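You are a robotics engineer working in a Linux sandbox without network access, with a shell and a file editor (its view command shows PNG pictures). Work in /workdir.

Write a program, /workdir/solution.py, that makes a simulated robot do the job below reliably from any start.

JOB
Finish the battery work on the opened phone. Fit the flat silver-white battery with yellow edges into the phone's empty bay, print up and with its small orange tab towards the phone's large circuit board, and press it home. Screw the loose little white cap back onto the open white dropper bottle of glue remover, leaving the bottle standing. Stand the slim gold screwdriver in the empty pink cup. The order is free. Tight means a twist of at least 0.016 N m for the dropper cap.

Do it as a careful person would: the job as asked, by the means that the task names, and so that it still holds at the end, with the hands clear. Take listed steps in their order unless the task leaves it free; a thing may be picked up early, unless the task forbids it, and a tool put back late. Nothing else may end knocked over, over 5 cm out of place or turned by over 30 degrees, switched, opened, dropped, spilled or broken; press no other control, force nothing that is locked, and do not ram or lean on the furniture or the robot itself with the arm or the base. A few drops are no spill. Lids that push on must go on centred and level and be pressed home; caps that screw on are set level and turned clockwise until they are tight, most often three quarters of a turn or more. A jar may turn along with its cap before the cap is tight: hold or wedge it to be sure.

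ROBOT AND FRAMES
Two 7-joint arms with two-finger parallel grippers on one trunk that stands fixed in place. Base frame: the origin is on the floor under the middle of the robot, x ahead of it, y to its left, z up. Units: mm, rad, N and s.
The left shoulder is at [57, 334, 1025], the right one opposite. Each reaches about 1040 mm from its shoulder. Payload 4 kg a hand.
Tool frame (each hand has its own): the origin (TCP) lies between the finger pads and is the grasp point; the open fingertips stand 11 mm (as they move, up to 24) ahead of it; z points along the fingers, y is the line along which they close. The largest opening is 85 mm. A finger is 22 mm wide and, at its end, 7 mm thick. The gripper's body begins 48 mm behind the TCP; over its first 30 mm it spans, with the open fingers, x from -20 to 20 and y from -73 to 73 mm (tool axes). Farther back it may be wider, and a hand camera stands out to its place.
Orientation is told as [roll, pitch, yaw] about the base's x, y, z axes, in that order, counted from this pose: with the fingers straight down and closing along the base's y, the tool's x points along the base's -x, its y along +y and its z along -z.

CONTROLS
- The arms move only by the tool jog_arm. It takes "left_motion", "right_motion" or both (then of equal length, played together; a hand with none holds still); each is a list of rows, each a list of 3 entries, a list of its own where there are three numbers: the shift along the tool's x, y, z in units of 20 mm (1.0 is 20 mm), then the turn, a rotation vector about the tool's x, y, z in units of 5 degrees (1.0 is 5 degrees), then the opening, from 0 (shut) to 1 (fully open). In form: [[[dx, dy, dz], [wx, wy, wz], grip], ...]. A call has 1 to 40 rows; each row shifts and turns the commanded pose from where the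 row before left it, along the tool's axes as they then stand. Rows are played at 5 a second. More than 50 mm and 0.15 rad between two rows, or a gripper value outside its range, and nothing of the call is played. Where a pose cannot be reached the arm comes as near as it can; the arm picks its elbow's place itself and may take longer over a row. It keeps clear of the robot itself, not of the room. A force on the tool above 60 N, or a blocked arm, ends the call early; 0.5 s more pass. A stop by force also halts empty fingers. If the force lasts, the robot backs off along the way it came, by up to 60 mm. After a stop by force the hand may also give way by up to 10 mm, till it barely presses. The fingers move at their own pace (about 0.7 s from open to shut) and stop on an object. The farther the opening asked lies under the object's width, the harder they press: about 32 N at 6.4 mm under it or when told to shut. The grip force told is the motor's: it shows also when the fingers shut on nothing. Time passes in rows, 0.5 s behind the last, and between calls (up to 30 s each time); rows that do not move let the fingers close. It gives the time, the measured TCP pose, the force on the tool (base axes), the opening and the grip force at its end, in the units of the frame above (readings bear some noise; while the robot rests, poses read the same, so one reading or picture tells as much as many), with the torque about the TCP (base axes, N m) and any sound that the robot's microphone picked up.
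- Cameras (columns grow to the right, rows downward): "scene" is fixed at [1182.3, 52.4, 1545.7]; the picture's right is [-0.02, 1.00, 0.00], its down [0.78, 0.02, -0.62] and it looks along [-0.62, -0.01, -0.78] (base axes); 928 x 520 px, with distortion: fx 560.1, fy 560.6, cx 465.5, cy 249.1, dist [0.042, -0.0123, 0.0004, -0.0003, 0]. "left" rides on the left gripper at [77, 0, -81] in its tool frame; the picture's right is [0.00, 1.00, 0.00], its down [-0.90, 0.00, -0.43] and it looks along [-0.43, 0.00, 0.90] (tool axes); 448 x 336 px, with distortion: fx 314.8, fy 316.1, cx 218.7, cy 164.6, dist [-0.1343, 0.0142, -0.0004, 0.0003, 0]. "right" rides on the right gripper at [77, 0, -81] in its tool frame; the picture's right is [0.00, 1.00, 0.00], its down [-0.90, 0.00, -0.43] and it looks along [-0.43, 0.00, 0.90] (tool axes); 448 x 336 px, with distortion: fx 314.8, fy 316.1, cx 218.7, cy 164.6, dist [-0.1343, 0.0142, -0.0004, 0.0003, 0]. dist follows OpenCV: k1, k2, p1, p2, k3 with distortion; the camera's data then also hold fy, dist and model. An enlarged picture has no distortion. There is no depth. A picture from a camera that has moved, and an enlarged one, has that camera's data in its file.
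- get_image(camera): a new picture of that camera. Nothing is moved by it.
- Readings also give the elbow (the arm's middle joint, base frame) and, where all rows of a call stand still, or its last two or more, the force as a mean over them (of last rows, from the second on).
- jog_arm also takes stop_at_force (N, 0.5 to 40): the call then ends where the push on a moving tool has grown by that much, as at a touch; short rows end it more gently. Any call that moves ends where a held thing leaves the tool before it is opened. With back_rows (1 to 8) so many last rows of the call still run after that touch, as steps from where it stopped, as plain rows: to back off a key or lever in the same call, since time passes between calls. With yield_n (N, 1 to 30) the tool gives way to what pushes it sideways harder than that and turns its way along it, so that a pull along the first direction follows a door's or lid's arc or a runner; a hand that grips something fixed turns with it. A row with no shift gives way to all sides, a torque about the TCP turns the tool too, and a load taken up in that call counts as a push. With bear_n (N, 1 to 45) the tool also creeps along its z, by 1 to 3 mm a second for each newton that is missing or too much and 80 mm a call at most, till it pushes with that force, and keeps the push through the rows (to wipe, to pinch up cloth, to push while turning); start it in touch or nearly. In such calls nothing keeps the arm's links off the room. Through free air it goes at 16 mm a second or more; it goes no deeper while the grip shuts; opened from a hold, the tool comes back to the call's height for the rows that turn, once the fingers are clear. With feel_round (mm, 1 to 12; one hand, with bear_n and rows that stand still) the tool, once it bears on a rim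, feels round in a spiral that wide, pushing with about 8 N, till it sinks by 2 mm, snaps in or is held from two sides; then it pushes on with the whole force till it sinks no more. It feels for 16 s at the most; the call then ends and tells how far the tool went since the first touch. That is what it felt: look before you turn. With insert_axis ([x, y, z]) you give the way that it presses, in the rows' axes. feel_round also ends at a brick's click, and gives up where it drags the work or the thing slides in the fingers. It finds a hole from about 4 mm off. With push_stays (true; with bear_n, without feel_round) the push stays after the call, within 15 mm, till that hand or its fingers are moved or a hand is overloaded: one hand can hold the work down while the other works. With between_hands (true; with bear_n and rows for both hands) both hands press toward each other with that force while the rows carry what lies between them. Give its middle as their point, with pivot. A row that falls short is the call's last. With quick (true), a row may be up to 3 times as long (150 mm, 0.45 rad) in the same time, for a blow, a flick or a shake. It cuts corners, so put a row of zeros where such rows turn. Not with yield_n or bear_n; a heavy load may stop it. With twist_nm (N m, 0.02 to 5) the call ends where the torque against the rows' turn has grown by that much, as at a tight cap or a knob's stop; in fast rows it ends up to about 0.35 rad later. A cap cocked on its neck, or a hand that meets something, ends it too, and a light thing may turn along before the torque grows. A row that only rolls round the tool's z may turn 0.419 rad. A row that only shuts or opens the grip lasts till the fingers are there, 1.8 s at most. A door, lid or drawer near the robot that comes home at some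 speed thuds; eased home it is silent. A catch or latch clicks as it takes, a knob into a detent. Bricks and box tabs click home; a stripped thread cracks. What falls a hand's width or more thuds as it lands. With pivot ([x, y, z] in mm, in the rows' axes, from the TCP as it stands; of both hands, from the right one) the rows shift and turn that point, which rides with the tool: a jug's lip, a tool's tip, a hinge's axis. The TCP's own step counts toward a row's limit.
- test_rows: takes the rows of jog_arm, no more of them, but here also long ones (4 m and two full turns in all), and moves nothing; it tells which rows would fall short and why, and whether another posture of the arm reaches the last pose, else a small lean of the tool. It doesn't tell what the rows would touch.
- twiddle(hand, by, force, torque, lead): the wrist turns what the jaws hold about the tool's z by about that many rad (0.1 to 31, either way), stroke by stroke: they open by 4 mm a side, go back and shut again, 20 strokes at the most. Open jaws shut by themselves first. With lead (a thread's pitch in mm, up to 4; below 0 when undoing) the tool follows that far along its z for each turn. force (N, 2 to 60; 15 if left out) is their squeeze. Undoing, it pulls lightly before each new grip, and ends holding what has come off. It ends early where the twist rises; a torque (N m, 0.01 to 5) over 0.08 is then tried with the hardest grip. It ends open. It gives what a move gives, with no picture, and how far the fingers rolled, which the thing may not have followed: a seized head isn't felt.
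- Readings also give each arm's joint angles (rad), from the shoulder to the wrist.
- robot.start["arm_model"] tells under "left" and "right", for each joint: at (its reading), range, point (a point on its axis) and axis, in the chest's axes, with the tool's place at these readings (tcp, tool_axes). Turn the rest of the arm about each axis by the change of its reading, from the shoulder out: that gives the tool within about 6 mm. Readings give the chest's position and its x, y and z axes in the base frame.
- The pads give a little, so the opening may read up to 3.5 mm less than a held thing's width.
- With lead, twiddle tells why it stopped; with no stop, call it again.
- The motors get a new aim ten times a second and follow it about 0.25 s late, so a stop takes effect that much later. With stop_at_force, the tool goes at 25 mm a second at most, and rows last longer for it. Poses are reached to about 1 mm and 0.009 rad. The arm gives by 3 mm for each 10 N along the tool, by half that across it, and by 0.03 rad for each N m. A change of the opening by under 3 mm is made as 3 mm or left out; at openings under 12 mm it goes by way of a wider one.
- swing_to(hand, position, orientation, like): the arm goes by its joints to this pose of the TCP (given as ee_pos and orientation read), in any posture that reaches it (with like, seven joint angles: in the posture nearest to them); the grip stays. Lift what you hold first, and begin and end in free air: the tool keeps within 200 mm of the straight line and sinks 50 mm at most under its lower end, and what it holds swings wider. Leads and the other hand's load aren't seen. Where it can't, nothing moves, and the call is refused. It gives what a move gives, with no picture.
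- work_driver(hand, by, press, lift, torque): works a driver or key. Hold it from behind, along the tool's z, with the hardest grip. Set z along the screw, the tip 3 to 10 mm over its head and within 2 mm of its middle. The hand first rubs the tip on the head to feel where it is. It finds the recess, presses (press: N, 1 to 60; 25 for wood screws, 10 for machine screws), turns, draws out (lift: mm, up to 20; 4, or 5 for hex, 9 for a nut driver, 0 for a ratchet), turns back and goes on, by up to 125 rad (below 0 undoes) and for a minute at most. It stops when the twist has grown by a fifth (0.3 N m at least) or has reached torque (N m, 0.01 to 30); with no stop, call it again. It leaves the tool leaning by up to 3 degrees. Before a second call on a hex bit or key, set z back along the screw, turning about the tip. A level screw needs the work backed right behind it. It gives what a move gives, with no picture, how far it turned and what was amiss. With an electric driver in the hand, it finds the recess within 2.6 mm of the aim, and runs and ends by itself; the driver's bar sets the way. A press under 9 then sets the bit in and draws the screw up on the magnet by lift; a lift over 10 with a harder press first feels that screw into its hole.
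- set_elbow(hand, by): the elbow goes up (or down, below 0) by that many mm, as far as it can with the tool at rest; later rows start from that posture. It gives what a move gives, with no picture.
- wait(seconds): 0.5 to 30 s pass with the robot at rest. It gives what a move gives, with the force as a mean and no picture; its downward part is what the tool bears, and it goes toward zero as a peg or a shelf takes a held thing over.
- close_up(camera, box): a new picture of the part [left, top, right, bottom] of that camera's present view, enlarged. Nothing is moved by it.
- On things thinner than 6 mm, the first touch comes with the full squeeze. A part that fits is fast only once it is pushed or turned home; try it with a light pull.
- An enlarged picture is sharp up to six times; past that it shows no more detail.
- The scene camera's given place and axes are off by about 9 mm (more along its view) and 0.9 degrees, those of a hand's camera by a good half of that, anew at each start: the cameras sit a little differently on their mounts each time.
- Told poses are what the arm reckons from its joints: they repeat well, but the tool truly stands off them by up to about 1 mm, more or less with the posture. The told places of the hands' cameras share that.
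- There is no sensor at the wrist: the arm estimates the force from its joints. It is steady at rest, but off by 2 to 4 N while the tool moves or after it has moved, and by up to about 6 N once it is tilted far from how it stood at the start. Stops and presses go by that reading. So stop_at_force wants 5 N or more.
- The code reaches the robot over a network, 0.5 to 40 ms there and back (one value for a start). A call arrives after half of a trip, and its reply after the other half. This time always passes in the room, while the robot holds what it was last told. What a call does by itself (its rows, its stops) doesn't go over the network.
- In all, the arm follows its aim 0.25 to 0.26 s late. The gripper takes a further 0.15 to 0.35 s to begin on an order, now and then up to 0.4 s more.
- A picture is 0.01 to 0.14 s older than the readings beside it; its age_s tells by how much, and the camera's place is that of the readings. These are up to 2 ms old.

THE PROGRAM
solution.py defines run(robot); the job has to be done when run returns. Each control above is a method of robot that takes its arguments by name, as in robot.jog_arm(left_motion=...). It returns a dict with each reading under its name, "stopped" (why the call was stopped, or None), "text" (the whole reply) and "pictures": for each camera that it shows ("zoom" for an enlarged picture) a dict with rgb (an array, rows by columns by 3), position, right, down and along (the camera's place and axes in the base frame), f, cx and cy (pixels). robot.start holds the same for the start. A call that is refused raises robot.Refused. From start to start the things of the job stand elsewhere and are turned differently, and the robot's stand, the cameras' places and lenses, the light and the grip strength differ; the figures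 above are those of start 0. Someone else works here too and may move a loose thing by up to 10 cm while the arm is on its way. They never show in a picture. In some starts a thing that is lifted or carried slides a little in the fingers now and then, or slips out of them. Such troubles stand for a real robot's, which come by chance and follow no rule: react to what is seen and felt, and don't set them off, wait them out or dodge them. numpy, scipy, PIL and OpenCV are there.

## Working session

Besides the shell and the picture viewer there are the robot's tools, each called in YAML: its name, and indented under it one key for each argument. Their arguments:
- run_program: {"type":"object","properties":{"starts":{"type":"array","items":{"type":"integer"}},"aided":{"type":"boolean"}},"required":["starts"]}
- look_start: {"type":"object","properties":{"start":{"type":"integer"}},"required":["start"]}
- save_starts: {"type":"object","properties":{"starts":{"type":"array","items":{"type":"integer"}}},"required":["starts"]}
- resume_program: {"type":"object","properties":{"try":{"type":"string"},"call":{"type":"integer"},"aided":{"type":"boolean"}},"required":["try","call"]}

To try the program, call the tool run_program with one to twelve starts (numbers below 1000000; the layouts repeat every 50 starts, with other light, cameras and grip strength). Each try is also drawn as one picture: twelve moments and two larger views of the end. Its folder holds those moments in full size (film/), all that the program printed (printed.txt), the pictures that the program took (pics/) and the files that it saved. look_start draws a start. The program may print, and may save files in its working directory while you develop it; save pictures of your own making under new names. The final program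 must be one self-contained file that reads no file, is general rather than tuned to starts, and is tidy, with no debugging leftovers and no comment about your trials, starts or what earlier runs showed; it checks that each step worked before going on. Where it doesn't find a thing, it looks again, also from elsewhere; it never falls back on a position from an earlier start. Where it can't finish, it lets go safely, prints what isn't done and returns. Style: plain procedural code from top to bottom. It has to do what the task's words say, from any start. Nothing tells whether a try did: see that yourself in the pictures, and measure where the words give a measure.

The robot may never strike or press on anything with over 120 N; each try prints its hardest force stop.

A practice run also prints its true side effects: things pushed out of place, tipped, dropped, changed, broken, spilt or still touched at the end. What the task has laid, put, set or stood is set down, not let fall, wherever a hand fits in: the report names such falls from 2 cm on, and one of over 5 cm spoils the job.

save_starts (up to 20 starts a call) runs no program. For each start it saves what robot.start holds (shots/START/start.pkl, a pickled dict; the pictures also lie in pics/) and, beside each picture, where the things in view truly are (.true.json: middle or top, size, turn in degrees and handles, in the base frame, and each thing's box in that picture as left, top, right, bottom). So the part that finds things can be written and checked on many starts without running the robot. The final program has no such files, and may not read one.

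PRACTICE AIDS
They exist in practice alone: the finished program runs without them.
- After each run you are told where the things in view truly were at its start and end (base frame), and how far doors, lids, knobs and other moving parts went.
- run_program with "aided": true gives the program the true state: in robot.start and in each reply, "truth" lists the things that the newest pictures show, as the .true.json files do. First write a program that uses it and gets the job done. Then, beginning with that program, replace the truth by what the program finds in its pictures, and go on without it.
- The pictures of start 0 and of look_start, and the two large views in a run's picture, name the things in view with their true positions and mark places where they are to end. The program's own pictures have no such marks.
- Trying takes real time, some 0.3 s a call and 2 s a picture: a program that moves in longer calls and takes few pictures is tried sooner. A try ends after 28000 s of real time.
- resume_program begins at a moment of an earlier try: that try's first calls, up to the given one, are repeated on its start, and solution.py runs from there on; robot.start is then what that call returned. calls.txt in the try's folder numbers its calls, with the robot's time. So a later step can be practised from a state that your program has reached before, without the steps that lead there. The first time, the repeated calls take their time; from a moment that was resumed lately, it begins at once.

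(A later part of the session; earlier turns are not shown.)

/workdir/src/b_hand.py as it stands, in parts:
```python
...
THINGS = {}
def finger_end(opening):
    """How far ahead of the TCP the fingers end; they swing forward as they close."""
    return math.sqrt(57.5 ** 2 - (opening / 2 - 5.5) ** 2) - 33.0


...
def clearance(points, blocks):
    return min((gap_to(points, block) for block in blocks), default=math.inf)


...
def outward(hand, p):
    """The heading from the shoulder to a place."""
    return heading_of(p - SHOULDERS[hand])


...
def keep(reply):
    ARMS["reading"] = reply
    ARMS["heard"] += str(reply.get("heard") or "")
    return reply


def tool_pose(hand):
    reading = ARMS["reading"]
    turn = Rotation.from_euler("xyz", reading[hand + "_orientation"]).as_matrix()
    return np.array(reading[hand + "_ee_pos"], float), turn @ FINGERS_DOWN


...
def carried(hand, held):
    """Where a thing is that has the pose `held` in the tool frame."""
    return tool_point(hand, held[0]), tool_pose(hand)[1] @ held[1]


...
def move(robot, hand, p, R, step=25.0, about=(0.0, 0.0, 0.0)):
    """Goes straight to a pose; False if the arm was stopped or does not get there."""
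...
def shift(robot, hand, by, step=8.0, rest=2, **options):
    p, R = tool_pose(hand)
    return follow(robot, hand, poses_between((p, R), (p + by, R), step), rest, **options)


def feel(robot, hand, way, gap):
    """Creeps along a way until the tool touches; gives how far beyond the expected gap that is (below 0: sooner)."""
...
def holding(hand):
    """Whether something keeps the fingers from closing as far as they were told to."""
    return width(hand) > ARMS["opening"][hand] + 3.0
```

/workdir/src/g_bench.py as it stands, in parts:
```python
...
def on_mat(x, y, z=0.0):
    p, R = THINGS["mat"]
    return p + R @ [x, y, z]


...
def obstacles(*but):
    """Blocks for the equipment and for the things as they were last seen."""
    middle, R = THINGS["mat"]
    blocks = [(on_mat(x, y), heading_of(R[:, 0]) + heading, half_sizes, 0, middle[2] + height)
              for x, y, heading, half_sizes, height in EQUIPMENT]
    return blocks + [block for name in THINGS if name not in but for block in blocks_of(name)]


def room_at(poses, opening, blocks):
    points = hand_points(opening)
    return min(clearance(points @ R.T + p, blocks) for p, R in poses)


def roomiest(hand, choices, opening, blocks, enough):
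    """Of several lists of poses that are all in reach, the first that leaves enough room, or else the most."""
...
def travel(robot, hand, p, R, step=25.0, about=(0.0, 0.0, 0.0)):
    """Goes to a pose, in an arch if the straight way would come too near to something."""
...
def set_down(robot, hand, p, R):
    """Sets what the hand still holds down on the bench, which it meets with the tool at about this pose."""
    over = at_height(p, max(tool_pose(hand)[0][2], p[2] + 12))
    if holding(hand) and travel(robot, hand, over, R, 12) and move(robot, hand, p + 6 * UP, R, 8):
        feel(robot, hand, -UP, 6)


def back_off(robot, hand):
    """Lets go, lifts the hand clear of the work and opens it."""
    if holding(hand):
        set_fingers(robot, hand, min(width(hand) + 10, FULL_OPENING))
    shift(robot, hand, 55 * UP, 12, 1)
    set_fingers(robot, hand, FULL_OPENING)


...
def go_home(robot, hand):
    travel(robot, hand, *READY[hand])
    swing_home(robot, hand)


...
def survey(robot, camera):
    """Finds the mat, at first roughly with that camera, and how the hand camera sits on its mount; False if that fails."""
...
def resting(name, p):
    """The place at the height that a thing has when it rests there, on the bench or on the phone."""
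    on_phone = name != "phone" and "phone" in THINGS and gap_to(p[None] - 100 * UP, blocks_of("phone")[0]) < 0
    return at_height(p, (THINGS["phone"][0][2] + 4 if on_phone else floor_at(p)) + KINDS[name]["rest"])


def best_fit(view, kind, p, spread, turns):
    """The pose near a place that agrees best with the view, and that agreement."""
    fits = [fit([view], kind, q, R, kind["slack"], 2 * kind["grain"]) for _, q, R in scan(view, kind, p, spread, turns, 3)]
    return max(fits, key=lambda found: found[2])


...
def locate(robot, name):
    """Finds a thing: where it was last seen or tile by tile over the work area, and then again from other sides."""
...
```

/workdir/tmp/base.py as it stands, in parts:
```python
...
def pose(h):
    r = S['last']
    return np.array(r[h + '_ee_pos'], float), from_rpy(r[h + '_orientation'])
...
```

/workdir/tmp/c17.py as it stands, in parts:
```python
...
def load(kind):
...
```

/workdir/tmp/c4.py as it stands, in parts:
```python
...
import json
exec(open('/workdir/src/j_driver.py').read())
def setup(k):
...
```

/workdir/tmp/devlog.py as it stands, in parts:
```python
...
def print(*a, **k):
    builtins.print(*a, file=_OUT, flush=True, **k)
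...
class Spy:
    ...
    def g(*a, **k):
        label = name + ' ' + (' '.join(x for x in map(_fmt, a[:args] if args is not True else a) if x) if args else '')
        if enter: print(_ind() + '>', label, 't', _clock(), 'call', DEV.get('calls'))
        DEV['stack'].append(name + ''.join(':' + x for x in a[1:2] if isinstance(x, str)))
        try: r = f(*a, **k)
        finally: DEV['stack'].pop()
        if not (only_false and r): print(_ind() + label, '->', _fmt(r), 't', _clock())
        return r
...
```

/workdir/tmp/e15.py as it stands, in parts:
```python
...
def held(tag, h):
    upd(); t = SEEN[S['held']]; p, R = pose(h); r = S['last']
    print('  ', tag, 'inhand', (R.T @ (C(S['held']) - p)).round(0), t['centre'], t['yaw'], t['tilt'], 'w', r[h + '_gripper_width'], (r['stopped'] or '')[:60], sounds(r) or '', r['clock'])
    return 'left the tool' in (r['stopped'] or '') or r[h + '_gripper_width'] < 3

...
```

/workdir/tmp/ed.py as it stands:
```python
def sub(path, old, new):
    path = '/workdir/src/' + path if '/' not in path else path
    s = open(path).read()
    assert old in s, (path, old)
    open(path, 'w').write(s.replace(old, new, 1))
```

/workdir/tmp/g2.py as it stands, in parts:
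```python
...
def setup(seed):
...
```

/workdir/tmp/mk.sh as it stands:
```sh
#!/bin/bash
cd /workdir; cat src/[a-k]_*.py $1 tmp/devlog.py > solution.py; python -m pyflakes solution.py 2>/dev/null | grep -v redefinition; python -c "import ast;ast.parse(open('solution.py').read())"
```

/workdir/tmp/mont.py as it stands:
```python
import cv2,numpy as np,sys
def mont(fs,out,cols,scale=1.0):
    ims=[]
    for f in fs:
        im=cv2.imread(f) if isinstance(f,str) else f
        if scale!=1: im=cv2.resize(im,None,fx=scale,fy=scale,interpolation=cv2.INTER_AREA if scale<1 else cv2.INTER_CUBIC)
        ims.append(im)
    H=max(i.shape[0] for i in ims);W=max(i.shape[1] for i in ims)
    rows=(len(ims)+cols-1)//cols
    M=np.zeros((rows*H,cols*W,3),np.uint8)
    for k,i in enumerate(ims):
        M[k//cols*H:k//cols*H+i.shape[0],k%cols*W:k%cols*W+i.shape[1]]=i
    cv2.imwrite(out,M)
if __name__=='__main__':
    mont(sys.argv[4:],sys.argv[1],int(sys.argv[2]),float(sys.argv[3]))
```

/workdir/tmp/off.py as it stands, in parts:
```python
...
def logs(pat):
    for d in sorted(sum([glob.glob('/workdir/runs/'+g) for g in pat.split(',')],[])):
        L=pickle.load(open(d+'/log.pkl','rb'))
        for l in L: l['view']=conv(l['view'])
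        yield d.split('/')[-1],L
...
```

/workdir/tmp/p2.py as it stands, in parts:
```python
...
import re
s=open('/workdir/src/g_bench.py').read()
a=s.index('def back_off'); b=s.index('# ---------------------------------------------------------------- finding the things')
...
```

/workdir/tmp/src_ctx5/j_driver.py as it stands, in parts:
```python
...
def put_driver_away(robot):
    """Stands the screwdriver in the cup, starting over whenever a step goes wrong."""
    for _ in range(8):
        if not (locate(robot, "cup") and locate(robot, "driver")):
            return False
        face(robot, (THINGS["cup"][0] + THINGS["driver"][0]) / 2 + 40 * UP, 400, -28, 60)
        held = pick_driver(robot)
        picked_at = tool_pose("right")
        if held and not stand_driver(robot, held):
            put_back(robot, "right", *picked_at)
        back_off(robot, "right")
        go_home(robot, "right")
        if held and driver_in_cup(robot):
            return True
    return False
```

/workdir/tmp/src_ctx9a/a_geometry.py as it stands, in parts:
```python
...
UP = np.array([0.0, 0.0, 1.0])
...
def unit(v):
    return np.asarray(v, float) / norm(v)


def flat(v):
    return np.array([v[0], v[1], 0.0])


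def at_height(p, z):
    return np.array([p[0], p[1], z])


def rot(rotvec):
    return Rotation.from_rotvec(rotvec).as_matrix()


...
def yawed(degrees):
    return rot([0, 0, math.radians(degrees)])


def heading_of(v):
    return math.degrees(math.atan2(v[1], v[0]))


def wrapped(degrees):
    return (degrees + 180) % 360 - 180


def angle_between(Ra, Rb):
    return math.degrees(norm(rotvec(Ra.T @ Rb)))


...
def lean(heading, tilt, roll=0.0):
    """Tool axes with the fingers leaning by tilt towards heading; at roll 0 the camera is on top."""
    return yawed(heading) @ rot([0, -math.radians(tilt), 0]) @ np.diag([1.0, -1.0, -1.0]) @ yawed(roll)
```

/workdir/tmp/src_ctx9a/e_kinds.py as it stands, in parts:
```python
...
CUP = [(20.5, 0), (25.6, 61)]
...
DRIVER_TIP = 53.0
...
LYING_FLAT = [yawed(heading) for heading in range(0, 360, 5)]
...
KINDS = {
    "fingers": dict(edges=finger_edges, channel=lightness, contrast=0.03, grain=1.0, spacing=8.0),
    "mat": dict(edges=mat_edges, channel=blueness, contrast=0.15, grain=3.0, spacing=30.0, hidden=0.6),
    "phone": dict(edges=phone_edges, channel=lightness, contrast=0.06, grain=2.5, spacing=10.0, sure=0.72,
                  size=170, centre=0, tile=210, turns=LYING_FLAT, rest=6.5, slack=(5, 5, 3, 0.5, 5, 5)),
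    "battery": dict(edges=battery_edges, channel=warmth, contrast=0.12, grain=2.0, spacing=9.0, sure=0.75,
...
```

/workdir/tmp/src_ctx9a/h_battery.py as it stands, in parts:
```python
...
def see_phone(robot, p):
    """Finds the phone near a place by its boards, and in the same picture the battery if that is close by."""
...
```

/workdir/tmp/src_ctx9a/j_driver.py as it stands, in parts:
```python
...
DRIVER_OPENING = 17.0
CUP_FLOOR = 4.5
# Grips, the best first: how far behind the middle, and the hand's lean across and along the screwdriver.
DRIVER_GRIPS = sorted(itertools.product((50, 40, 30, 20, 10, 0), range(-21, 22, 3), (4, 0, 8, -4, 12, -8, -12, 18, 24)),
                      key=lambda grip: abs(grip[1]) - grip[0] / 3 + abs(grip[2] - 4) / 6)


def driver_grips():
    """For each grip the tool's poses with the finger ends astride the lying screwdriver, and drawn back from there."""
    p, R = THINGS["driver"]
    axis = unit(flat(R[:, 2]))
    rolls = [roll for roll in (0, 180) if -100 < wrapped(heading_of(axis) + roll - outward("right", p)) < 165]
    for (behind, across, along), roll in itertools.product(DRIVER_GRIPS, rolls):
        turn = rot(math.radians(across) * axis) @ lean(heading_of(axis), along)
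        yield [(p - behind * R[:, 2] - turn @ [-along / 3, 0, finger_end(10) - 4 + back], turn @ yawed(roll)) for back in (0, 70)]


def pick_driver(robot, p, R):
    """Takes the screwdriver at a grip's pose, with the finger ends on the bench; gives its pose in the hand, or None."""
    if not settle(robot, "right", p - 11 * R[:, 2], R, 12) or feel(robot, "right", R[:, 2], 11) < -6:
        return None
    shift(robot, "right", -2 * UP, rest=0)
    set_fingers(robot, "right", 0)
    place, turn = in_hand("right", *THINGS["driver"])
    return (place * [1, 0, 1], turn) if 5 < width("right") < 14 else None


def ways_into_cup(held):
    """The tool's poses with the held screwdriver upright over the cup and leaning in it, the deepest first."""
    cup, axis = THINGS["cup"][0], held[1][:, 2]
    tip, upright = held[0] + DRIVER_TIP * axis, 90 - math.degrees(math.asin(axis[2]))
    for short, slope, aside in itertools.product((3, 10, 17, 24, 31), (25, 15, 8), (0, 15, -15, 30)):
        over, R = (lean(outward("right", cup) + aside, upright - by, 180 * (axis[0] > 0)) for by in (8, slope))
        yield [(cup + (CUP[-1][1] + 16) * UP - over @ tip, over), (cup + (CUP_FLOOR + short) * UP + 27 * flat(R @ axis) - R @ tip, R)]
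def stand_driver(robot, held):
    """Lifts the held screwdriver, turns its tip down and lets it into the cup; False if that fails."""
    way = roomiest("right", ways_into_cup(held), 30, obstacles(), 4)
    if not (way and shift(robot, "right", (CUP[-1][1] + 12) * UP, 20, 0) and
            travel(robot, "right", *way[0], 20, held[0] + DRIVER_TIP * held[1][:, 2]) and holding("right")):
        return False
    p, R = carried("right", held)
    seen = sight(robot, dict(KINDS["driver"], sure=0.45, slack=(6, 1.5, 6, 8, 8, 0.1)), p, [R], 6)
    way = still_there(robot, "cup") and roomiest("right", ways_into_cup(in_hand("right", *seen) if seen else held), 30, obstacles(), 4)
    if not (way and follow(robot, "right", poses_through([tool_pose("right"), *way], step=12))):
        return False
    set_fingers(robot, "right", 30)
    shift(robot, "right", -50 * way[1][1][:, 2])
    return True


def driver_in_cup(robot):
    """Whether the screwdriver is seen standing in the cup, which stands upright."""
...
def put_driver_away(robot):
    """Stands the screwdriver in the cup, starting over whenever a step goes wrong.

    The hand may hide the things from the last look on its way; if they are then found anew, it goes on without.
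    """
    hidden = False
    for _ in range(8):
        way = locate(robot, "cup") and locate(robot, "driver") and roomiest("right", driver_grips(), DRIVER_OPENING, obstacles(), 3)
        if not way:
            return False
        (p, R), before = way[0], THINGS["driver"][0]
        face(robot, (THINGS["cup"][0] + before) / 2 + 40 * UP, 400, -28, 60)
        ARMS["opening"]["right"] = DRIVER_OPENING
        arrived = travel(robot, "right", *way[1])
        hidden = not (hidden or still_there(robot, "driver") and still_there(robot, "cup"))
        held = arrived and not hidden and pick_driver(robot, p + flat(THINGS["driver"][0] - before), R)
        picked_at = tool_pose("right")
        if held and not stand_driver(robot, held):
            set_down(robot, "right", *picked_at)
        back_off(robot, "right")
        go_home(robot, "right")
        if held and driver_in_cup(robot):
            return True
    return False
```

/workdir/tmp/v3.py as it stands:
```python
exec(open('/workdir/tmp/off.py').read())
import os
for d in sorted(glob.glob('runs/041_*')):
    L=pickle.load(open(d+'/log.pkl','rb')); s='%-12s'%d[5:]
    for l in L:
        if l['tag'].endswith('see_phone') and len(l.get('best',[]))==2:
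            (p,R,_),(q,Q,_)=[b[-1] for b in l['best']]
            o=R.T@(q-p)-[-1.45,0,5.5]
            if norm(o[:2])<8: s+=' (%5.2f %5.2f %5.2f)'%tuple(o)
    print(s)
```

```bash
cd /workdir && cat > tmp/g3.py <<'E'
import sys
sys.path.insert(0,'/workdir/tmp')
from g2 import *
import g2
LOOSE = sorted(itertools.product((50, 25, 0, -15, -27), range(-21, 22, 7), range(-50, 51, 10)), key=lambda g: abs(g[1]) + abs(g[2]) / 2)
def grips(G, hand='right'):
    p, R = THINGS["driver"]
    axis = unit(flat(R[:, 2]))
    rolls = [roll for roll in (0, 180) if -100 < wrapped(heading_of(axis) + roll - outward(hand, p)) < 165]
    for (behind, across, along), roll in itertools.product(G, rolls):
        turn = rot(math.radians(across) * axis) @ lean(heading_of(axis), along)
        yield [(p - behind * R[:, 2] - turn @ [-along / 3, 0, finger_end(10) - 4 + back], turn @ yawed(roll)) for back in (0, 70)]
def ways():
    q,Q=THINGS['driver']
    lays=[(resting('driver',on_mat(x,y)),yawed(h-heading_of(Q[:,2]))) for x in (-85,-55) for y in range(-130,101,25) for h in (90,-90,45,-45)]
    lays=[(spot,turn) for spot,turn in lays if clearance(spot+np.outer(np.linspace(-53,53,12),turn@Q[:,2]),obstacles())>15]
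    for (spot,turn),way in itertools.product(lays,grips(LOOSE)):
        yield way+[(spot+turn@(way[0][0]-q),turn@way[0][1])]
def job2(seed):
    o=setup(seed); t=time.time()
    anyg=bool(roomiest('right',grips(LOOSE),17,obstacles(),3))
    p0=THINGS['driver'][0]-o; h=heading_of(THINGS['driver'][1][:,2]); n=0; ok=False; roll=0
    for n in range(1,3):
        way=roomiest('right',ways(),17,obstacles(),3) if anyg else None
        if not way: break
        T=way[2][1]@way[0][1].T; q,Q=THINGS['driver']; roll=angle_between(T,np.eye(3))
        THINGS['driver']=(way[2][0]+T@(q-way[0][0]),T@Q)
        if roomiest('right',driver_grips(),17,obstacles(),3): ok=True; break
    return seed,o[0],o[1],*(p0-THINGS['cup'][0]+o)[:2].round(),round(h),anyg,ok,n,round(time.time()-t),roll
if __name__=='__main__':
    res=pickle.load(open('/workdir/tmp/g2.pkl','rb'))
    with Pool(2) as P: out=P.map(job2,[r[0] for r in res if not r[2]])
    a=np.array(out,float); np.set_printoptions(suppress=True,linewidth=200,threshold=10000)
    print(len(a),a[:,6].mean(),a[:,7].mean(),a[:,9].max(),a[a[:,7]==1,10].round()); print(a[(a[:,7]==0)&(a[:,6]==1)].astype(int))
E
OMP_NUM_THREADS=1 timeout 560 python tmp/g3.py
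```

```text
72 0.5694444444444444 0.5 6.0 [ 98.  70.  50.  81.  86.  71.  72.  16.  95.  82.  95.  31.  48.  44.  20.  87.  29.  61.  85.  55.  99.  87.  15.  93. 106.  62.  32.  31.  77. 105.  75.  18.  28.  53.  25. 105.]
[[ 124   50   50  -39  -16  126    1    0    1    0    0]
 [ 154  -50    0   19  -57 -171    1    0    1    2    0]
 [ 181   50   50  -10   38  165    1    0    1    0    0]
 [ 219  -50   50   11  -30  175    1    0    1    2    0]
 [ 236    0   50   35   34  144    1    0    1    0    0]]
```

```bash
cd /workdir && python - <<'E'
import sys; sys.path.insert(0,'tmp')
from ed import sub
f='src/j_driver.py'
sub(f,'''# Grips, the best first: how far behind the middle, and the hand's lean across and along the screwdriver.
DRIVER_GRIPS = sorted(itertools.product((50, 40, 30, 20, 10, 0), range(-21, 22, 3), (4, 0, 8, -4, 12, -8, -12, 18, 24)),
                      key=lambda grip: abs(grip[1]) - grip[0] / 3 + abs(grip[2] - 4) / 6)


def driver_grips():
    """For each grip the tool's poses with the finger ends astride the lying screwdriver, and drawn back from there."""
    p, R = THINGS["driver"]
    axis = unit(flat(R[:, 2]))
    rolls = [roll for roll in (0, 180) if -100 < wrapped(heading_of(axis) + roll - outward("right", p)) < 165]
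    for (behind, across, along), roll in itertools.product(DRIVER_GRIPS, rolls):
        turn = rot(math.radians(across) * axis) @ lean(heading_of(axis), along)
        yield [(p - behind * R[:, 2] - turn @ [-along / 3, 0, finger_end(10) - 4 + back], turn @ yawed(roll)) for back in (0, 70)]
''','''# Grips, the best first: how far behind the middle, and the hand's lean across and along the screwdriver.
# The cramped ones serve only to lay it down where there is more room.
DRIVER_GRIPS = sorted(itertools.product((50, 40, 30, 20, 10, 0), range(-21, 22, 3), (4, 0, 8, -4, 12, -8, -12, 18, 24)),
                      key=lambda grip: abs(grip[1]) - grip[0] / 3 + abs(grip[2] - 4) / 6)
CRAMPED_GRIPS = sorted(itertools.product((25, 0, 50, -15, -27), range(-21, 22, 7), range(-50, 51, 10)),
                       key=lambda grip: abs(grip[1]) + abs(grip[2]) / 2)


def ways_to_driver(grips, swivel=0.0):
    """For each grip the tool's poses with the finger ends astride the lying screwdriver, and drawn back from there.

    The wrist has to have room to roll on by swivel.
    """
    p, R = THINGS["driver"]
    axis = unit(flat(R[:, 2]))
    rolls = [roll for roll in (0, 180)
             if all(-100 < wrapped(heading_of(axis) + roll - outward("right", p)) + on < 165 for on in (0, swivel))]
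    for (behind, across, along), roll in itertools.product(grips, rolls):
        turn = rot(math.radians(across) * axis) @ lean(heading_of(axis), along)
        yield [(p - behind * R[:, 2] - turn @ [-along / 3, 0, finger_end(10) - 4 + back], turn @ yawed(roll)) for back in (0, 70)]


def ways_into_open():
    """Ways to the screwdriver, each followed by the tool's pose that lays it down on an open spot of the mat."""
    p, R = THINGS["driver"]
    for x, y, heading in itertools.product((-80, -55), range(-130, 101, 25), (90, -90, 45, -45)):
        spot, swivel = resting("driver", on_mat(x, y)), wrapped(heading - heading_of(R[:, 2]))
        if clearance(spot + np.outer(np.linspace(-1, 1, 12), DRIVER_TIP * yawed(heading)[:, 0]), obstacles()) > 15:
            for way in ways_to_driver(CRAMPED_GRIPS, swivel):
                yield way + [(spot + yawed(swivel) @ (way[0][0] - p), yawed(swivel) @ way[0][1])]
''')
sub(f,'''    """Lifts the held screwdriver, turns its tip down and lets it into the cup; False if that fails."""
    way = roomiest("right", ways_into_cup(held), 30, obstacles(), 4)
    if not (way and shift(robot, "right", (CUP[-1][1] + 12) * UP, 20, 0) and
            travel(robot, "right", *way[0], 20, held[0] + DRIVER_TIP * held[1][:, 2]) and holding("right")):
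        return False''','''    """Turns the lifted screwdriver's tip down and lets it into the cup; False if that fails."""
    way = roomiest("right", ways_into_cup(held), 30, obstacles(), 4)
    if not (way and travel(robot, "right", *way[0], 20, held[0] + DRIVER_TIP * held[1][:, 2]) and holding("right")):
        return False''')
sub(f,'''        way = locate(robot, "cup") and locate(robot, "driver") and roomiest("right", driver_grips(), DRIVER_OPENING, obstacles(), 3)
        if not way:
            return False
        (p, R), before = way[0], THINGS["driver"][0]
''','''        if not (locate(robot, "cup") and locate(robot, "driver")):
            return False
        way = (roomiest("right", ways_to_driver(DRIVER_GRIPS), DRIVER_OPENING, obstacles(), 3) or
               roomiest("right", ways_into_open(), DRIVER_OPENING, obstacles(), 3))
        if not way:
            return False
        ((p, R), drawn_back, *open_spot), before = way, THINGS["driver"][0]
''')
sub(f,'''travel(robot, "right", *way[1])
''','''travel(robot, "right", *drawn_back)
''')
sub(f,'''        picked_at = tool_pose("right")
        if held and not stand_driver(robot, held):
            set_down(robot, "right", *picked_at)
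        back_off(robot, "right")
        go_home(robot, "right")
        if held and driver_in_cup(robot):
''','''        spots = open_spot + [tool_pose("right")]
        stood = held and shift(robot, "right", (CUP[-1][1] + 12) * UP, 20, 0) and not open_spot and stand_driver(robot, held)
        if held and not stood and any(set_down(robot, "right", *spot) for spot in spots):
            THINGS["driver"] = carried("right", held)
        back_off(robot, "right")
        go_home(robot, "right")
        if held and not open_spot and driver_in_cup(robot):
''')
sub('src/g_bench.py','''    """Sets what the hand still holds down on the bench, which it meets with the tool at about this pose."""
    over = at_height(p, max(tool_pose(hand)[0][2], p[2] + 12))
    if holding(hand) and travel(robot, hand, over, R, 12) and move(robot, hand, p + 6 * UP, R, 8):
        feel(robot, hand, -UP, 6)
''','''    """Sets what the hand still holds down on the bench, which it meets with the tool at about this pose; False if it can't."""
    over = at_height(p, max(tool_pose(hand)[0][2], p[2] + 12))
    if not (holding(hand) and travel(robot, hand, over, R, 12) and move(robot, hand, p + 6 * UP, R, 8)):
        return False
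    feel(robot, hand, -UP, 6)
    return True
''')
E
cat tmp/t_drv.py; sed -i 's/driver_grips()/ways_to_driver(DRIVER_GRIPS)/' tmp/g2.py
cat > tmp/g3.py <<'E'
import sys
sys.path.insert(0,'/workdir/tmp')
from g2 import *
def job2(seed):
    o=setup(seed); t=time.time()
    p0=THINGS['driver'][0]-o; h=heading_of(THINGS['driver'][1][:,2]); n=0; ok=False; roll=0; room=0
    for n in range(1,3):
        way=roomiest('right',ways_into_open(),17,obstacles(),3)
        if not way: break
        room=room_at(way,17,obstacles())
        T=way[2][1]@way[0][1].T; q,Q=THINGS['driver']; roll=angle_between(T,np.eye(3))
        THINGS['driver']=(way[2][0]+T@(q-way[0][0]),T@Q)
        if roomiest('right',ways_to_driver(DRIVER_GRIPS),17,obstacles(),3): ok=True; break
    return seed,o[0],o[1],*(p0-THINGS['cup'][0]+o)[:2].round(),round(h),room,ok,n,round(time.time()-t),roll
if __name__=='__main__':
    res=pickle.load(open('/workdir/tmp/g2.pkl','rb'))
    with Pool(2) as P: out=P.map(job2,[r[0] for r in res if not r[2]])
    a=np.array(out,float); np.set_printoptions(suppress=True,linewidth=200,threshold=10000)
    print(len(a),a[:,7].mean(),a[:,9].max(),a[a[:,7]==1,10].round(),a[a[:,7]==1,8].max())
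E
OMP_NUM_THREADS=1 timeout 560 python tmp/g3.py
```

```text
# ---- test harness: how well does the grip on the screwdriver hold?
def run(robot):
    keep(robot.start); survey(robot)
    for name in ("phone", "cup"): locate(robot, name)
    go_home(robot, "left")
    real = globals()['stand_driver']; count = [0]
    def testing(robot, held):
        count[0] += 1
        if count[0] > 2: return real(robot, held)
        for by in (25, -12, 12, -12, 12, -12, 12, -12):
            ok = shift(robot, 'right', by * UP, 12)
            if not ok or not holding('right'): print('LOST'); break
        look(robot); print('INHAND', in_hand('right', C('driver'), np.eye(3))[0], held[0], DEV['seen']['driver']['tilt'], width('right'))
        return False
    globals()['stand_driver'] = testing
    print('RESULT', put_driver_away(robot))
72 0.4861111111111111 4.0 [ 98.  70.  50.  81.  86.  71.  72.  16.  85.  82.  85.  31.  48.  44.  20.  87.  29.  61.  85.  55.  99.  87.  15.  93.  74.  62.  32.  31.  77.  75.  18.  28.  53.  25. 105.] 1.0
```

```bash
cd /workdir && cat > tmp/t_drv2.py <<'E'
def run(robot):
    keep(robot.start)
    survey(robot, "scene"); locate(robot, "battery"); see_phone(robot, THINGS["battery"][0]); go_home(robot, "left")
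    print('RESULT', put_driver_away(robot))
E
tmp/mk.sh tmp/t_drv2.py
```

```text
(no output)
```

resume_program:
  try: "047_start29"
  call: 302
  aided: true

```text
start 29: the program ran to its end; ended at 709 s after 149 calls; force stops 0; side effects: none; picture: runs/048_start29/film.png
truly, at the start (base frame, mm): opened phone middle [901.0, -87.0, 772.0], turned -99.0 degrees; glue remover bottle middle [915.0, 124.0, 779.0], turned 9.0 degrees; precision screwdriver middle [825.0, -203.0, 767.0], turned 0.0 degrees; cup top [875.0, -210.0, 767.0], turned -90.0 degrees; temperature down key middle [843.0, -323.0, 868.0], slid to -0.0 (shut 0.0, open 2.0); dropper cap middle [840.0, 150.0, 770.0], turned -90.0 degrees; air flow dial middle [833.0, -332.0, 834.0], turned to 120.0 degrees (shut 0.0, open 240.0); near clamp screw middle [836.0, 243.0, 772.0], turned to -0.0 degrees (shut -3240.0, open 3240.0); station power switch middle [818.0, -373.0, 829.0], turned to 12.0 degrees (shut -12.0, open 12.0); hot air handpiece middle [830.0, -439.0, 854.0], turned -108.0 degrees; tape scrap middle [869.0, 127.0, 760.0], turned -90.0 degrees; phone battery middle [867.0, 35.0, 765.0], turned -90.0 degrees; charging port board middle [832.0, -76.0, 768.0], turned -99.0 degrees; pen cup middle [875.0, -210.0, 793.0], turned -90.0 degrees; near holder jaw middle [884.0, 249.0, 776.0], slid to 0.0 (shut -18.0, open 18.0)
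truly, at the end (base frame, mm): opened phone middle [900.0, -86.0, 772.0], turned -98.0 degrees; glue remover bottle middle [912.0, 129.0, 779.0], turned -143.0 degrees; precision screwdriver middle [847.0, -223.0, 767.0], turned -141.0 degrees; cup top [876.0, -210.0, 767.0], turned -90.0 degrees; charging port board middle [832.0, -76.0, 768.0], turned -98.0 degrees; pen cup middle [876.0, -210.0, 793.0], turned -90.0 degrees; phone battery middle [893.0, -85.0, 773.0], turned -99.0 degrees; volume key middle [909.0, -149.0, 764.0], turned -90.0 degrees; repair mat middle [903.0, -73.0, 761.0], turned -88.0 degrees; glue wad middle [881.0, -245.0, 762.0], turned -94.0 degrees; main board middle [956.0, -93.0, 776.0], turned -98.0 degrees; temperature down key middle [843.0, -323.0, 868.0], slid to -0.0 (shut 0.0, open 2.0); air flow dial middle [833.0, -332.0, 834.0], turned to 120.0 degrees (shut 0.0, open 240.0); phone screw middle [961.0, -200.0, 765.0], turned -90.0 degrees; phone screw middle [961.0, -210.0, 765.0], turned -90.0 degrees; glue scrap middle [957.0, -227.0, 763.0], turned -90.0 degrees
truly, parts that move: temperature down key slides from 0 (shut) to 2 (open) mm: -0 at the start, -0 to -0 on the way, -0 at the end; air flow dial turns from 0 (shut) to 240 (open) degrees: 120 at the start, 120 to 120 on the way, 120 at the end; near clamp screw turns from -3240 (shut) to 3240 (open) degrees: -0 at the start, -0 to -0 on the way, -0 at the end; station power switch turns from -12 (shut) to 12 (open) degrees: 12 at the start, 12 to 12 on the way, 12 at the end; near holder jaw slides from -18 (shut) to 18 (open) mm: 0 at the start, 0 to 0 on the way, 0 at the end; pump dish slides from 0 (shut) to 7 (open) mm: -0 at the start, -0 to -0 on the way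, -0 at the end; far holder jaw slides from -18 (shut) to 18 (open) mm: 0 at the start, 0 to 0 on the way, 0 at the end; temperature up key slides from 0 (shut) to 2 (open) mm: -0 at the start, -0 to -0 on the way, -0 at the end
```

```bash
cd /workdir && sed -n '/> put_driver/,$p' runs/048_start29/out.txt | grep -v -E "tile|best|confirm|locate" | cut -c1-190
```

```text
> put_driver_away  t 515.9 call 27
  roomiest right -> None t 534.1
  still_there driver -> True t 541.6
  still_there cup -> True t 541.6
  > pick_driver  t 541.6 call 47
    feel -4.2 True went [ 2.1  1.7 -6.3] heel [ 827.4 -213.7  767.4] F [-1.7, -0.6, 1.5]
  pick_driver  -> None t 553.6
  roomiest right -> None t 571.8
  still_there driver -> True t 579.3
  still_there cup -> True t 579.3
  > pick_driver  t 579.3 call 70
    feel -4.9 True went [ 2.9  0.1 -5.4] heel [ 829.9 -215.9  770. ] F [-3.2, -1.1, 1.9]
    TRUTH driver [841.0, -225.0, 767.0] -140.0 90 t 591.2
    width 6.1 tool ([ 814.7 -209.1  792.2] E[158.6   9.4 126.6]) low 764.3 N 32.8 [-3.8, 0.5, 6.7]
  pick_driver  -> ([-22.49  -0.    31.58] E[-118.4  -66.4  -64.4]) t 593.3
  STOPPED: stopped in row 3 (right hand): the held thing left the tool; the commanded pose is now the measured  594.1
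  > set_down  t 594.1 call 81
  set_down  -> False t 594.1
  > set_down  t 594.1 call 81
  set_down  -> False t 594.1
  roomiest right -> None t 611.9
  still_there driver -> True t 619.3
  still_there cup -> True t 619.3
  > pick_driver  t 619.3 call 97
    feel -4.5 True went [ 2.8  0.4 -5.9] heel [ 831.3 -214.8  770.1] F [-3.0, -1.5, 1.5]
    TRUTH driver [844.0, -224.0, 767.0] -139.0 90 t 627.2
  pick_driver  -> None t 629.3
  roomiest right -> None t 647.2
  still_there driver -> False t 655.0
  roomiest right -> None t 672.9
  > pick_driver  t 680.6 call 131
    feel -5.4 True went [ 3.   0.7 -4.8] heel [ 835.8 -213.5  770.6] F [-1.8, -1.3, 0.8]
    TRUTH driver [847.0, -223.0, 767.0] -141.0 90 t 688.7
  pick_driver  -> None t 691.0
  STOPPED: stopped in row 3 (right hand): the held thing left the tool; the commanded pose is now the measured  691.9
  roomiest right -> None t 708.6
  roomiest right -> None t 708.6
put_driver_away  -> False t 708.6
RESULT False
END 708.6 calls 149 pics 46 real 400
   phone [900.0, -86.0, 772.0] -98.0 4
   bottle [912.0, 129.0, 779.0] -143.0 0
   driver [847.0, -223.0, 767.0] -141.0 90
   cup [876.0, -210.0, 793.0] -90.0 0
   battery [893.0, -85.0, 773.0] -99.0 4
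   cap [912.0, 129.0, 809.0] 146.0 0
```

```bash
cd /workdir && python - <<'E'
import sys; sys.path.insert(0,'tmp')
from ed import sub
f='src/j_driver.py'
sub(f,'''shift(robot, "right", -2 * UP, rest=0)''','''shift(robot, "right", -(2 + 6 * abs(R[2, 1])) * UP, rest=0)''')
sub(f,'''(25, 0, 50, -15, -27)''','''(25, 0, 50, -12, -22)''')
E
OMP_NUM_THREADS=1 timeout 560 python tmp/g3.py; tmp/mk.sh tmp/t_drv2.py
```

```text
72 0.4444444444444444 4.0 [ 98.  70.  50.  81.  86.  71.  72.  16.  85.  82.  85.  31.  48.  44.  20.  93.  61.  85.  55.  99.  87.  15.  93.  74.  62.  32.  31.  75.  18.  28.   8. 105.] 1.0
```

resume_program:
  try: "047_start29"
  call: 302
  aided: true

```text
start 29: the program ran to its end; ended at 709 s after 147 calls; force stops 0; side effects: none; picture: runs/049_start29/film.png
truly, at the start (base frame, mm): opened phone middle [901.0, -87.0, 772.0], turned -99.0 degrees; glue remover bottle middle [915.0, 124.0, 779.0], turned 9.0 degrees; precision screwdriver middle [825.0, -203.0, 767.0], turned 0.0 degrees; cup top [875.0, -210.0, 767.0], turned -90.0 degrees; temperature down key middle [843.0, -323.0, 868.0], slid to -0.0 (shut 0.0, open 2.0); dropper cap middle [840.0, 150.0, 770.0], turned -90.0 degrees; air flow dial middle [833.0, -332.0, 834.0], turned to 120.0 degrees (shut 0.0, open 240.0); near clamp screw middle [836.0, 243.0, 772.0], turned to -0.0 degrees (shut -3240.0, open 3240.0); station power switch middle [818.0, -373.0, 829.0], turned to 12.0 degrees (shut -12.0, open 12.0); hot air handpiece middle [830.0, -439.0, 854.0], turned -108.0 degrees; tape scrap middle [869.0, 127.0, 760.0], turned -90.0 degrees; phone battery middle [867.0, 35.0, 765.0], turned -90.0 degrees; charging port board middle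 [832.0, -76.0, 768.0], turned -99.0 degrees; pen cup middle [875.0, -210.0, 793.0], turned -90.0 degrees; near holder jaw middle [884.0, 249.0, 776.0], slid to 0.0 (shut -18.0, open 18.0)
truly, at the end (base frame, mm): opened phone middle [902.0, -84.0, 772.0], turned -97.0 degrees; glue remover bottle middle [912.0, 129.0, 779.0], turned -143.0 degrees; precision screwdriver middle [890.0, -204.0, 813.0], turned 46.0 degrees; cup top [879.0, -207.0, 767.0], turned -94.0 degrees; pen cup middle [879.0, -207.0, 793.0], turned -94.0 degrees; temperature down key middle [843.0, -323.0, 868.0], slid to -0.0 (shut 0.0, open 2.0); temperature up key middle [833.0, -345.0, 868.0], slid to -0.0 (shut 0.0, open 2.0); charging port board middle [833.0, -75.0, 768.0], turned -97.0 degrees; air flow dial middle [833.0, -332.0, 834.0], turned to 120.0 degrees (shut 0.0, open 240.0); phone battery middle [895.0, -83.0, 773.0], turned -98.0 degrees; volume key middle [912.0, -148.0, 764.0], turned -89.0 degrees; glue wad middle [881.0, -245.0, 763.0], turned -93.0 degrees; warm preset key middle [820.0, -374.0, 868.0], slid to -0.0 (shut 0.0, open 2.0); repair mat middle [905.0, -72.0, 761.0], turned -88.0 degrees; main board middle [958.0, -91.0, 776.0], turned -97.0 degrees; phone screw middle [964.0, -198.0, 765.0], turned -90.0 degrees
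truly, parts that move: temperature down key slides from 0 (shut) to 2 (open) mm: -0 at the start, -0 to -0 on the way, -0 at the end; air flow dial turns from 0 (shut) to 240 (open) degrees: 120 at the start, 120 to 120 on the way, 120 at the end; near clamp screw turns from -3240 (shut) to 3240 (open) degrees: -0 at the start, -0 to -0 on the way, -0 at the end; station power switch turns from -12 (shut) to 12 (open) degrees: 12 at the start, 12 to 12 on the way, 12 at the end; near holder jaw slides from -18 (shut) to 18 (open) mm: 0 at the start, 0 to 0 on the way, 0 at the end; temperature up key slides from 0 (shut) to 2 (open) mm: -0 at the start, -0 to -0 on the way, -0 at the end; warm preset key slides from 0 (shut) to 2 (open) mm: -0 at the start, -0 to -0 on the way, -0 at the end; far holder jaw slides from -18 (shut) to 18 (open) mm: 0 at the start, 0 to 0 on the way, 0 at the end
```

```bash
cd /workdir && sed -n '/> put_driver/,$p' runs/049_start29/out.txt | grep -v -E "tile|best|confirm|locate" | cut -c1-190
```

```text
> put_driver_away  t 532.3 call 39
  roomiest right -> None t 549.9
  still_there driver -> True t 557.1
  still_there cup -> True t 557.1
  > pick_driver  t 557.1 call 59
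    feel -4.9 True went [ 3.2  0.6 -5.3] heel [ 831.6 -220.3  770.4] F [-1.2, -2.3, 1.4]
    TRUTH driver [841.0, -226.0, 767.0] -138.0 90 t 564.3
  pick_driver  -> None t 566.2
  STOPPED: stopped in row 4 (right hand): the held thing left the tool; the commanded pose is now the measured  567.2
  roomiest right -> None t 583.4
  still_there driver -> True t 590.6
  still_there cup -> True t 590.6
  > pick_driver  t 590.6 call 80
    feel -5.3 True went [ 2.8  0.6 -5. ] heel [ 834.4 -218.7  770.5] F [-3.5, -0.7, -0.8]
    TRUTH cup [878.0, -209.0, 793.0] -91.0 0 t 598.2
  pick_driver  -> None t 600.5
  STOPPED: stopped in row 3 (right hand): the held thing left the tool; the commanded pose is now the measured  601.4
  roomiest right -> None t 617.7
  still_there driver -> True t 625.3
  still_there cup -> True t 625.3
  > pick_driver  t 625.3 call 101
    feel -5.1 True went [ 3.2  1.5 -4.9] heel [ 836.5 -218.5  770.5] F [-1.1, 0.0, 2.6]
    TRUTH phone [902.0, -84.0, 772.0] -97.0 4 t 632.9
    TRUTH driver [845.0, -225.0, 767.0] -137.0 90 t 632.9
    TRUTH battery [895.0, -83.0, 773.0] -98.0 4 t 632.9
    width 8.8 tool ([ 820.8 -213.5  789.9] E[158.4   9.5 127.3]) low 761.5 N 34.5 [-1.8, -0.1, 4.6]
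  pick_driver  -> ([-17.72  -0.    28.48] E[-116.7  -66.4  -65. ]) t 634.8
  TRUTH driver [844.0, -224.0, 836.0] -138.0 90 t 634.8
  > set_down  t 636.1 call 107
      TRUTH driver [829.0, -208.0, 836.0] -178.0 90 t 636.1
    TRUTH driver [829.0, -209.0, 770.0] -178.0 90 t 638.2
    TRUTH driver [828.0, -209.0, 767.0] -178.0 90 t 641.0
    feel -3.6 True went [-0.5  0.  -2.4] heel [ 826.3 -199.3  769.1] F [-1.7, -2.4, 1.9]
  set_down  -> True t 644.9
  still_there driver -> True t 674.8
  still_there cup -> True t 674.8
  > pick_driver  t 674.8 call 130
    feel -0.2 True went [  2.7   0.7 -10.4] heel [ 828.6 -266.6  762.1] F [-0.6, 0.3, 1.2]
    width 11.2 tool ([ 823.1 -257.4  786.2] E[168.1  -4.   91.4]) low 758.9 N 34.8 [-1.8, 0.5, 3.4]
  pick_driver  -> ([48.4  -0.   23.62] E[ -74.1  -77.7 -105.3]) t 683.6
  TRUTH driver [828.0, -208.0, 839.0] 177.0 91 t 683.6
  > stand_driver  t 685.0 call 135
      TRUTH driver [884.0, -203.0, 893.0] -22.0 8 t 685.0
    still_there cup -> True t 689.0
    TRUTH driver [887.0, -199.0, 828.0] -25.0 24 t 689.0
    TRUTH driver [890.0, -204.0, 813.0] 46.0 31 t 691.7
  stand_driver  -> True t 696.1
  driver_in_cup  -> True t 709.3
put_driver_away  -> True t 709.3
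RESULT True
END 709.3 calls 147 pics 48 real 405
   phone [902.0, -84.0, 772.0] -97.0 4
   bottle [912.0, 129.0, 779.0] -143.0 0
   driver [890.0, -204.0, 813.0] 46.0 31
   cup [879.0, -207.0, 793.0] -94.0 0
   battery [895.0, -83.0, 773.0] -98.0 4
   cap [912.0, 129.0, 809.0] 146.0 0
```

```bash
cd /workdir && sed -n '/> locate phone/,/^locate phone/p' runs/047_start13/out.txt | cut -c1-150 | head -50; grep -h approach runs/047_*/out.txt | awk '{print $NF}' | tr '\n' ' '; python tmp/v3.py 2>&1 | tail -3; grep -n glob tmp/v3.py
```

```text
> locate phone t 30.0 call 19
  tile phone ([791.91 -38.48 761.63] E[ 1.2 -5.3 -8.7] 0.78) #7
    best phone ([794.33 -37.06 762.96] E[-0.8 -3.1 -9.2] 0.76) #8
    best phone ([794.14 -40.65 761.49] E[-0.3 -3.9 -8.9] 0.74) #9
    best phone ([797.02 -35.54 763.21] E[ 0.3 -2.6 -9.1] 0.66) #10
  confirm phone -> False t 40.1
  tile phone ([859.28  80.02 755.17] E[  -1.4    0.5 -170.8] 0.38) #11
  tile phone ([790.44 -35.1  763.86] E[-0.3 -5.4 -9.4] 0.86) #12
    best phone ([793.8  -37.06 764.06] E[-0.6 -2.6 -9.4] 0.77) #13
    best phone ([794.15 -40.67 761.62] E[-0.3 -3.9 -9. ] 0.73) #14
    best phone ([797.18 -35.85 763.16] E[ 0.3 -2.5 -9.1] 0.65) #15
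  confirm phone -> False t 54.6
  tile phone ([790.98 -40.22 763.61] E[ 1.7 -4.3 -9.1] 0.73) #16
    best phone ([794.4  -36.86 763.66] E[-0.5 -2.8 -9.3] 0.77) #17
    best phone ([794.22 -40.39 761.96] E[-0.3 -3.7 -9.1] 0.74) #18
    best phone ([796.87 -35.73 763.25] E[ 0.3 -2.4 -9.1] 0.67) #19
  confirm phone -> False t 65.4
  tile phone ([852.88  80.16 760.8 ] E[  -1.     1.7 -164.4] 0.38) #20
  tile phone ([789.77 -36.47 763.99] E[ 0.7 -5.7 -8.7] 0.86) #21
    best phone ([794.22 -37.08 763.8 ] E[-0.6 -2.8 -9.3] 0.77) #22
    best phone ([794.07 -40.18 761.96] E[-0.2 -3.7 -9.1] 0.74) #23
    best phone ([797.47 -35.66 763.05] E[ 0.4 -2.6 -9.1] 0.65) #24
  confirm phone -> False t 80.2
  tile phone ([802.89 -40.67 758.77] E[ 0.6 -1.8 -9.9] 0.60) #25
    best phone ([793.7  -36.96 763.34] E[-0.7 -3.  -9.3] 0.78) #26
    best phone ([793.49 -40.26 761.7 ] E[-0.5 -4.  -8.9] 0.74) #27
    best phone ([794.7  -35.61 766.24] E[ 0.3 -1.5 -9.1] 0.71) #28
  confirm phone -> False t 91.2
  tile phone ([803.9  -35.94 757.09] E[ 0.1 -1.8 -9.2] 0.58) #29
    best phone ([789.1  -35.71 767.54] E[ 0.3 -4.4 -8.9] 0.86) #30
    best phone ([788.78 -36.74 767.08] E[ 0.8 -4.2 -8.7] 0.84) #31
  confirm phone -> True t 99.0
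locate phone -> True t 99.0
2.3 1.8 2.0 3.5 2.1 1.9 2.1 3.0 2.3 18.6 1.9 1.9 3.4 2.3 2.0 2.1 1.9 2.8 2.0 1.9 1.9 1.9 2.7 2.0 1.9 1.8 3.6 041_start32  (-0.55 -0.48  0.82) (-0.65 -0.51 -0.53)
041_start33  (-0.86 -0.29  1.14) (-0.63 -0.59 -0.09)
041_start34  (-0.82 -0.84  0.12) (-0.62 -0.67 -1.02)
3:for d in sorted(glob.glob('runs/041_*')):
```

```bash
cd /workdir && cat > tmp/g4.py <<'E'
exec(open('/workdir/tmp/off.py').read())
TILT=[T@rot([0,math.radians(-3.7),0]) for T in LYING_FLAT]
rows=[]
for name,L in logs('047_*,041_start3*,040_start1*'):
    out=[]
    for l in L:
        if 'locate:phone/confirm' not in l['tag'] or not l.get('best'): continue
        n,p,spread,turns,slack,r=l['best'][0]
        t=l['seen']['phone']; c=np.array(t['centre'],float)
        res=[]
        for T,k in ((LYING_FLAT,KINDS['phone']),(TILT,KINDS['phone']),(TILT,dict(KINDS['phone'],slack=(5,5,1,0.5,1,5)))):
            q,R,s=best_fit(l['view'],k,p,spread,T); res.append('%4.1f %4.1f %4.1f %.2f'%(*(q-c-[-12.5,2,-3]),s))
        out.append(' | '.join(res))
    print(name); print('\n'.join('   '+o for o in out[:3]))
E
timeout 570 python tmp/g4.py
```

```text
040_start15
    0.6  0.1 -0.9 0.87 |  0.6  0.1 -0.9 0.87 |  0.5  0.1 -0.9 0.87
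    0.5 -1.4 -1.6 0.86 |  0.6 -1.5 -2.0 0.86 |  0.5 -1.4 -1.7 0.86
040_start17
    1.0 -1.6  0.7 0.88 |  1.1 -1.7  0.2 0.88 |  1.1 -1.6  0.5 0.88
    6.0 -5.6 -4.2 0.75 |  1.2 -2.5  0.2 0.86 |  1.1 -2.4  0.5 0.86
    5.3 -1.4  0.3 0.72 |  1.2 -0.8  0.6 0.72 |  1.1 -0.8  0.8 0.73
040_start18
    0.9 -0.4 -0.2 0.89 |  0.9 -0.4 -0.2 0.89 |  0.9 -0.4 -0.3 0.89
    6.1 -3.5 -3.8 0.78 |  1.4 -1.4 -0.9 0.87 |  1.4 -1.3 -0.8 0.87
    4.3 -0.3  1.2 0.73 |  0.5  0.2  1.6 0.77 |  1.0  0.3  0.7 0.77
040_start19
    4.8 -1.2 -1.9 0.77 |  0.4 -0.2  0.3 0.89 |  0.4 -0.2  0.2 0.89
    5.3 -3.0 -3.6 0.78 |  0.7 -0.7 -0.4 0.87 |  0.6 -0.7 -0.4 0.87
041_start30
    5.5 -2.3 -3.2 0.79 |  1.0 -1.2 -0.8 0.87 |  0.9 -1.2 -0.6 0.87
    5.7 -4.8 -4.8 0.77 |  0.8 -2.1 -0.9 0.86 |  0.8 -1.9 -0.7 0.86
041_start31
    1.4 -0.4 -1.7 0.86 |  1.5 -0.4 -2.1 0.86 |  1.4 -0.3 -1.7 0.86
    1.1 -1.6 -1.6 0.85 |  1.2 -1.8 -1.9 0.85 |  1.1 -1.6 -1.5 0.85
041_start32
    0.7 -0.7 -0.4 0.87 |  0.7 -0.8 -0.8 0.87 |  0.7 -0.7 -0.6 0.87
    1.0 -2.0 -0.9 0.86 |  1.0 -2.1 -1.3 0.86 |  0.9 -1.9 -0.8 0.86
041_start33
    5.5 -3.5 -6.4 0.76 |  0.6 -2.2 -2.9 0.84 |  0.4 -2.1 -2.3 0.84
    5.7 -6.8 -6.2 0.73 |  0.7 -3.8 -1.9 0.83 |  0.6 -3.6 -1.5 0.83
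    9.2 -0.6 -7.1 0.67 |  3.5  0.0 -4.6 0.68 |  2.2 -0.1 -2.3 0.69
041_start34
    4.5 -0.8 -2.9 0.78 |  0.0  0.3 -0.6 0.87 |  0.0  0.3 -0.6 0.87
    5.2 -3.4 -4.5 0.77 |  0.4 -1.0 -1.3 0.87 |  0.3 -1.0 -1.1 0.87
047_start12
    1.0 -0.4 -1.3 0.87 |  1.0 -0.4 -1.3 0.87 |  0.9 -0.4 -1.2 0.87
    5.9 -3.8 -5.5 0.77 |  1.0 -1.4 -2.0 0.86 |  0.9 -1.3 -1.7 0.86
    5.4 -0.0 -0.8 0.70 |  1.5  0.6 -0.9 0.72 |  1.5  0.6 -0.9 0.72
047_start13
    5.8 -2.1 -6.0 0.76 |  1.0 -0.6 -2.5 0.85 |  0.9 -0.5 -2.1 0.85
    5.6 -5.6 -7.5 0.74 |  0.6 -2.2 -2.6 0.85 |  0.6 -2.0 -2.1 0.85
    8.5 -0.5 -5.8 0.66 |  3.0  0.1 -3.5 0.66 |  2.2  0.1 -2.1 0.67
047_start29
    1.2 -0.4 -1.2 0.88 |  1.2 -0.5 -1.5 0.88 |  1.2 -0.4 -1.3 0.88
    5.3 -4.8 -6.1 0.76 |  0.6 -2.0 -2.0 0.86 |  0.5 -1.8 -1.7 0.86
    6.2 -0.2 -1.9 0.72 |  1.8  0.3 -0.9 0.71 |  1.8  0.3 -1.0 0.71
047_start37
    5.6 -3.3 -6.8 0.75 |  0.7 -2.0 -3.5 0.84 |  0.6 -1.9 -2.8 0.84
    5.5 -6.5 -6.4 0.74 |  0.6 -3.6 -2.2 0.85 |  0.5 -3.3 -1.7 0.85
    9.1 -2.2 -6.2 0.67 |  4.4 -1.7 -4.7 0.61 |  3.0 -1.7 -2.5 0.63
047_start38
    1.1 -0.6 -0.5 0.87 |  1.2 -0.7 -1.0 0.87 |  1.2 -0.7 -0.8 0.87
    0.9 -1.6 -0.9 0.87 |  1.0 -1.8 -1.3 0.87 |  0.9 -1.6 -1.0 0.87
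047_start39
    1.6 -1.9 -2.0 0.85 |  1.8 -2.0 -2.5 0.85 |  1.6 -1.9 -2.0 0.85
    1.6 -3.2 -3.0 0.85 |  1.7 -3.2 -3.1 0.85 |  1.5 -2.8 -2.4 0.85
```

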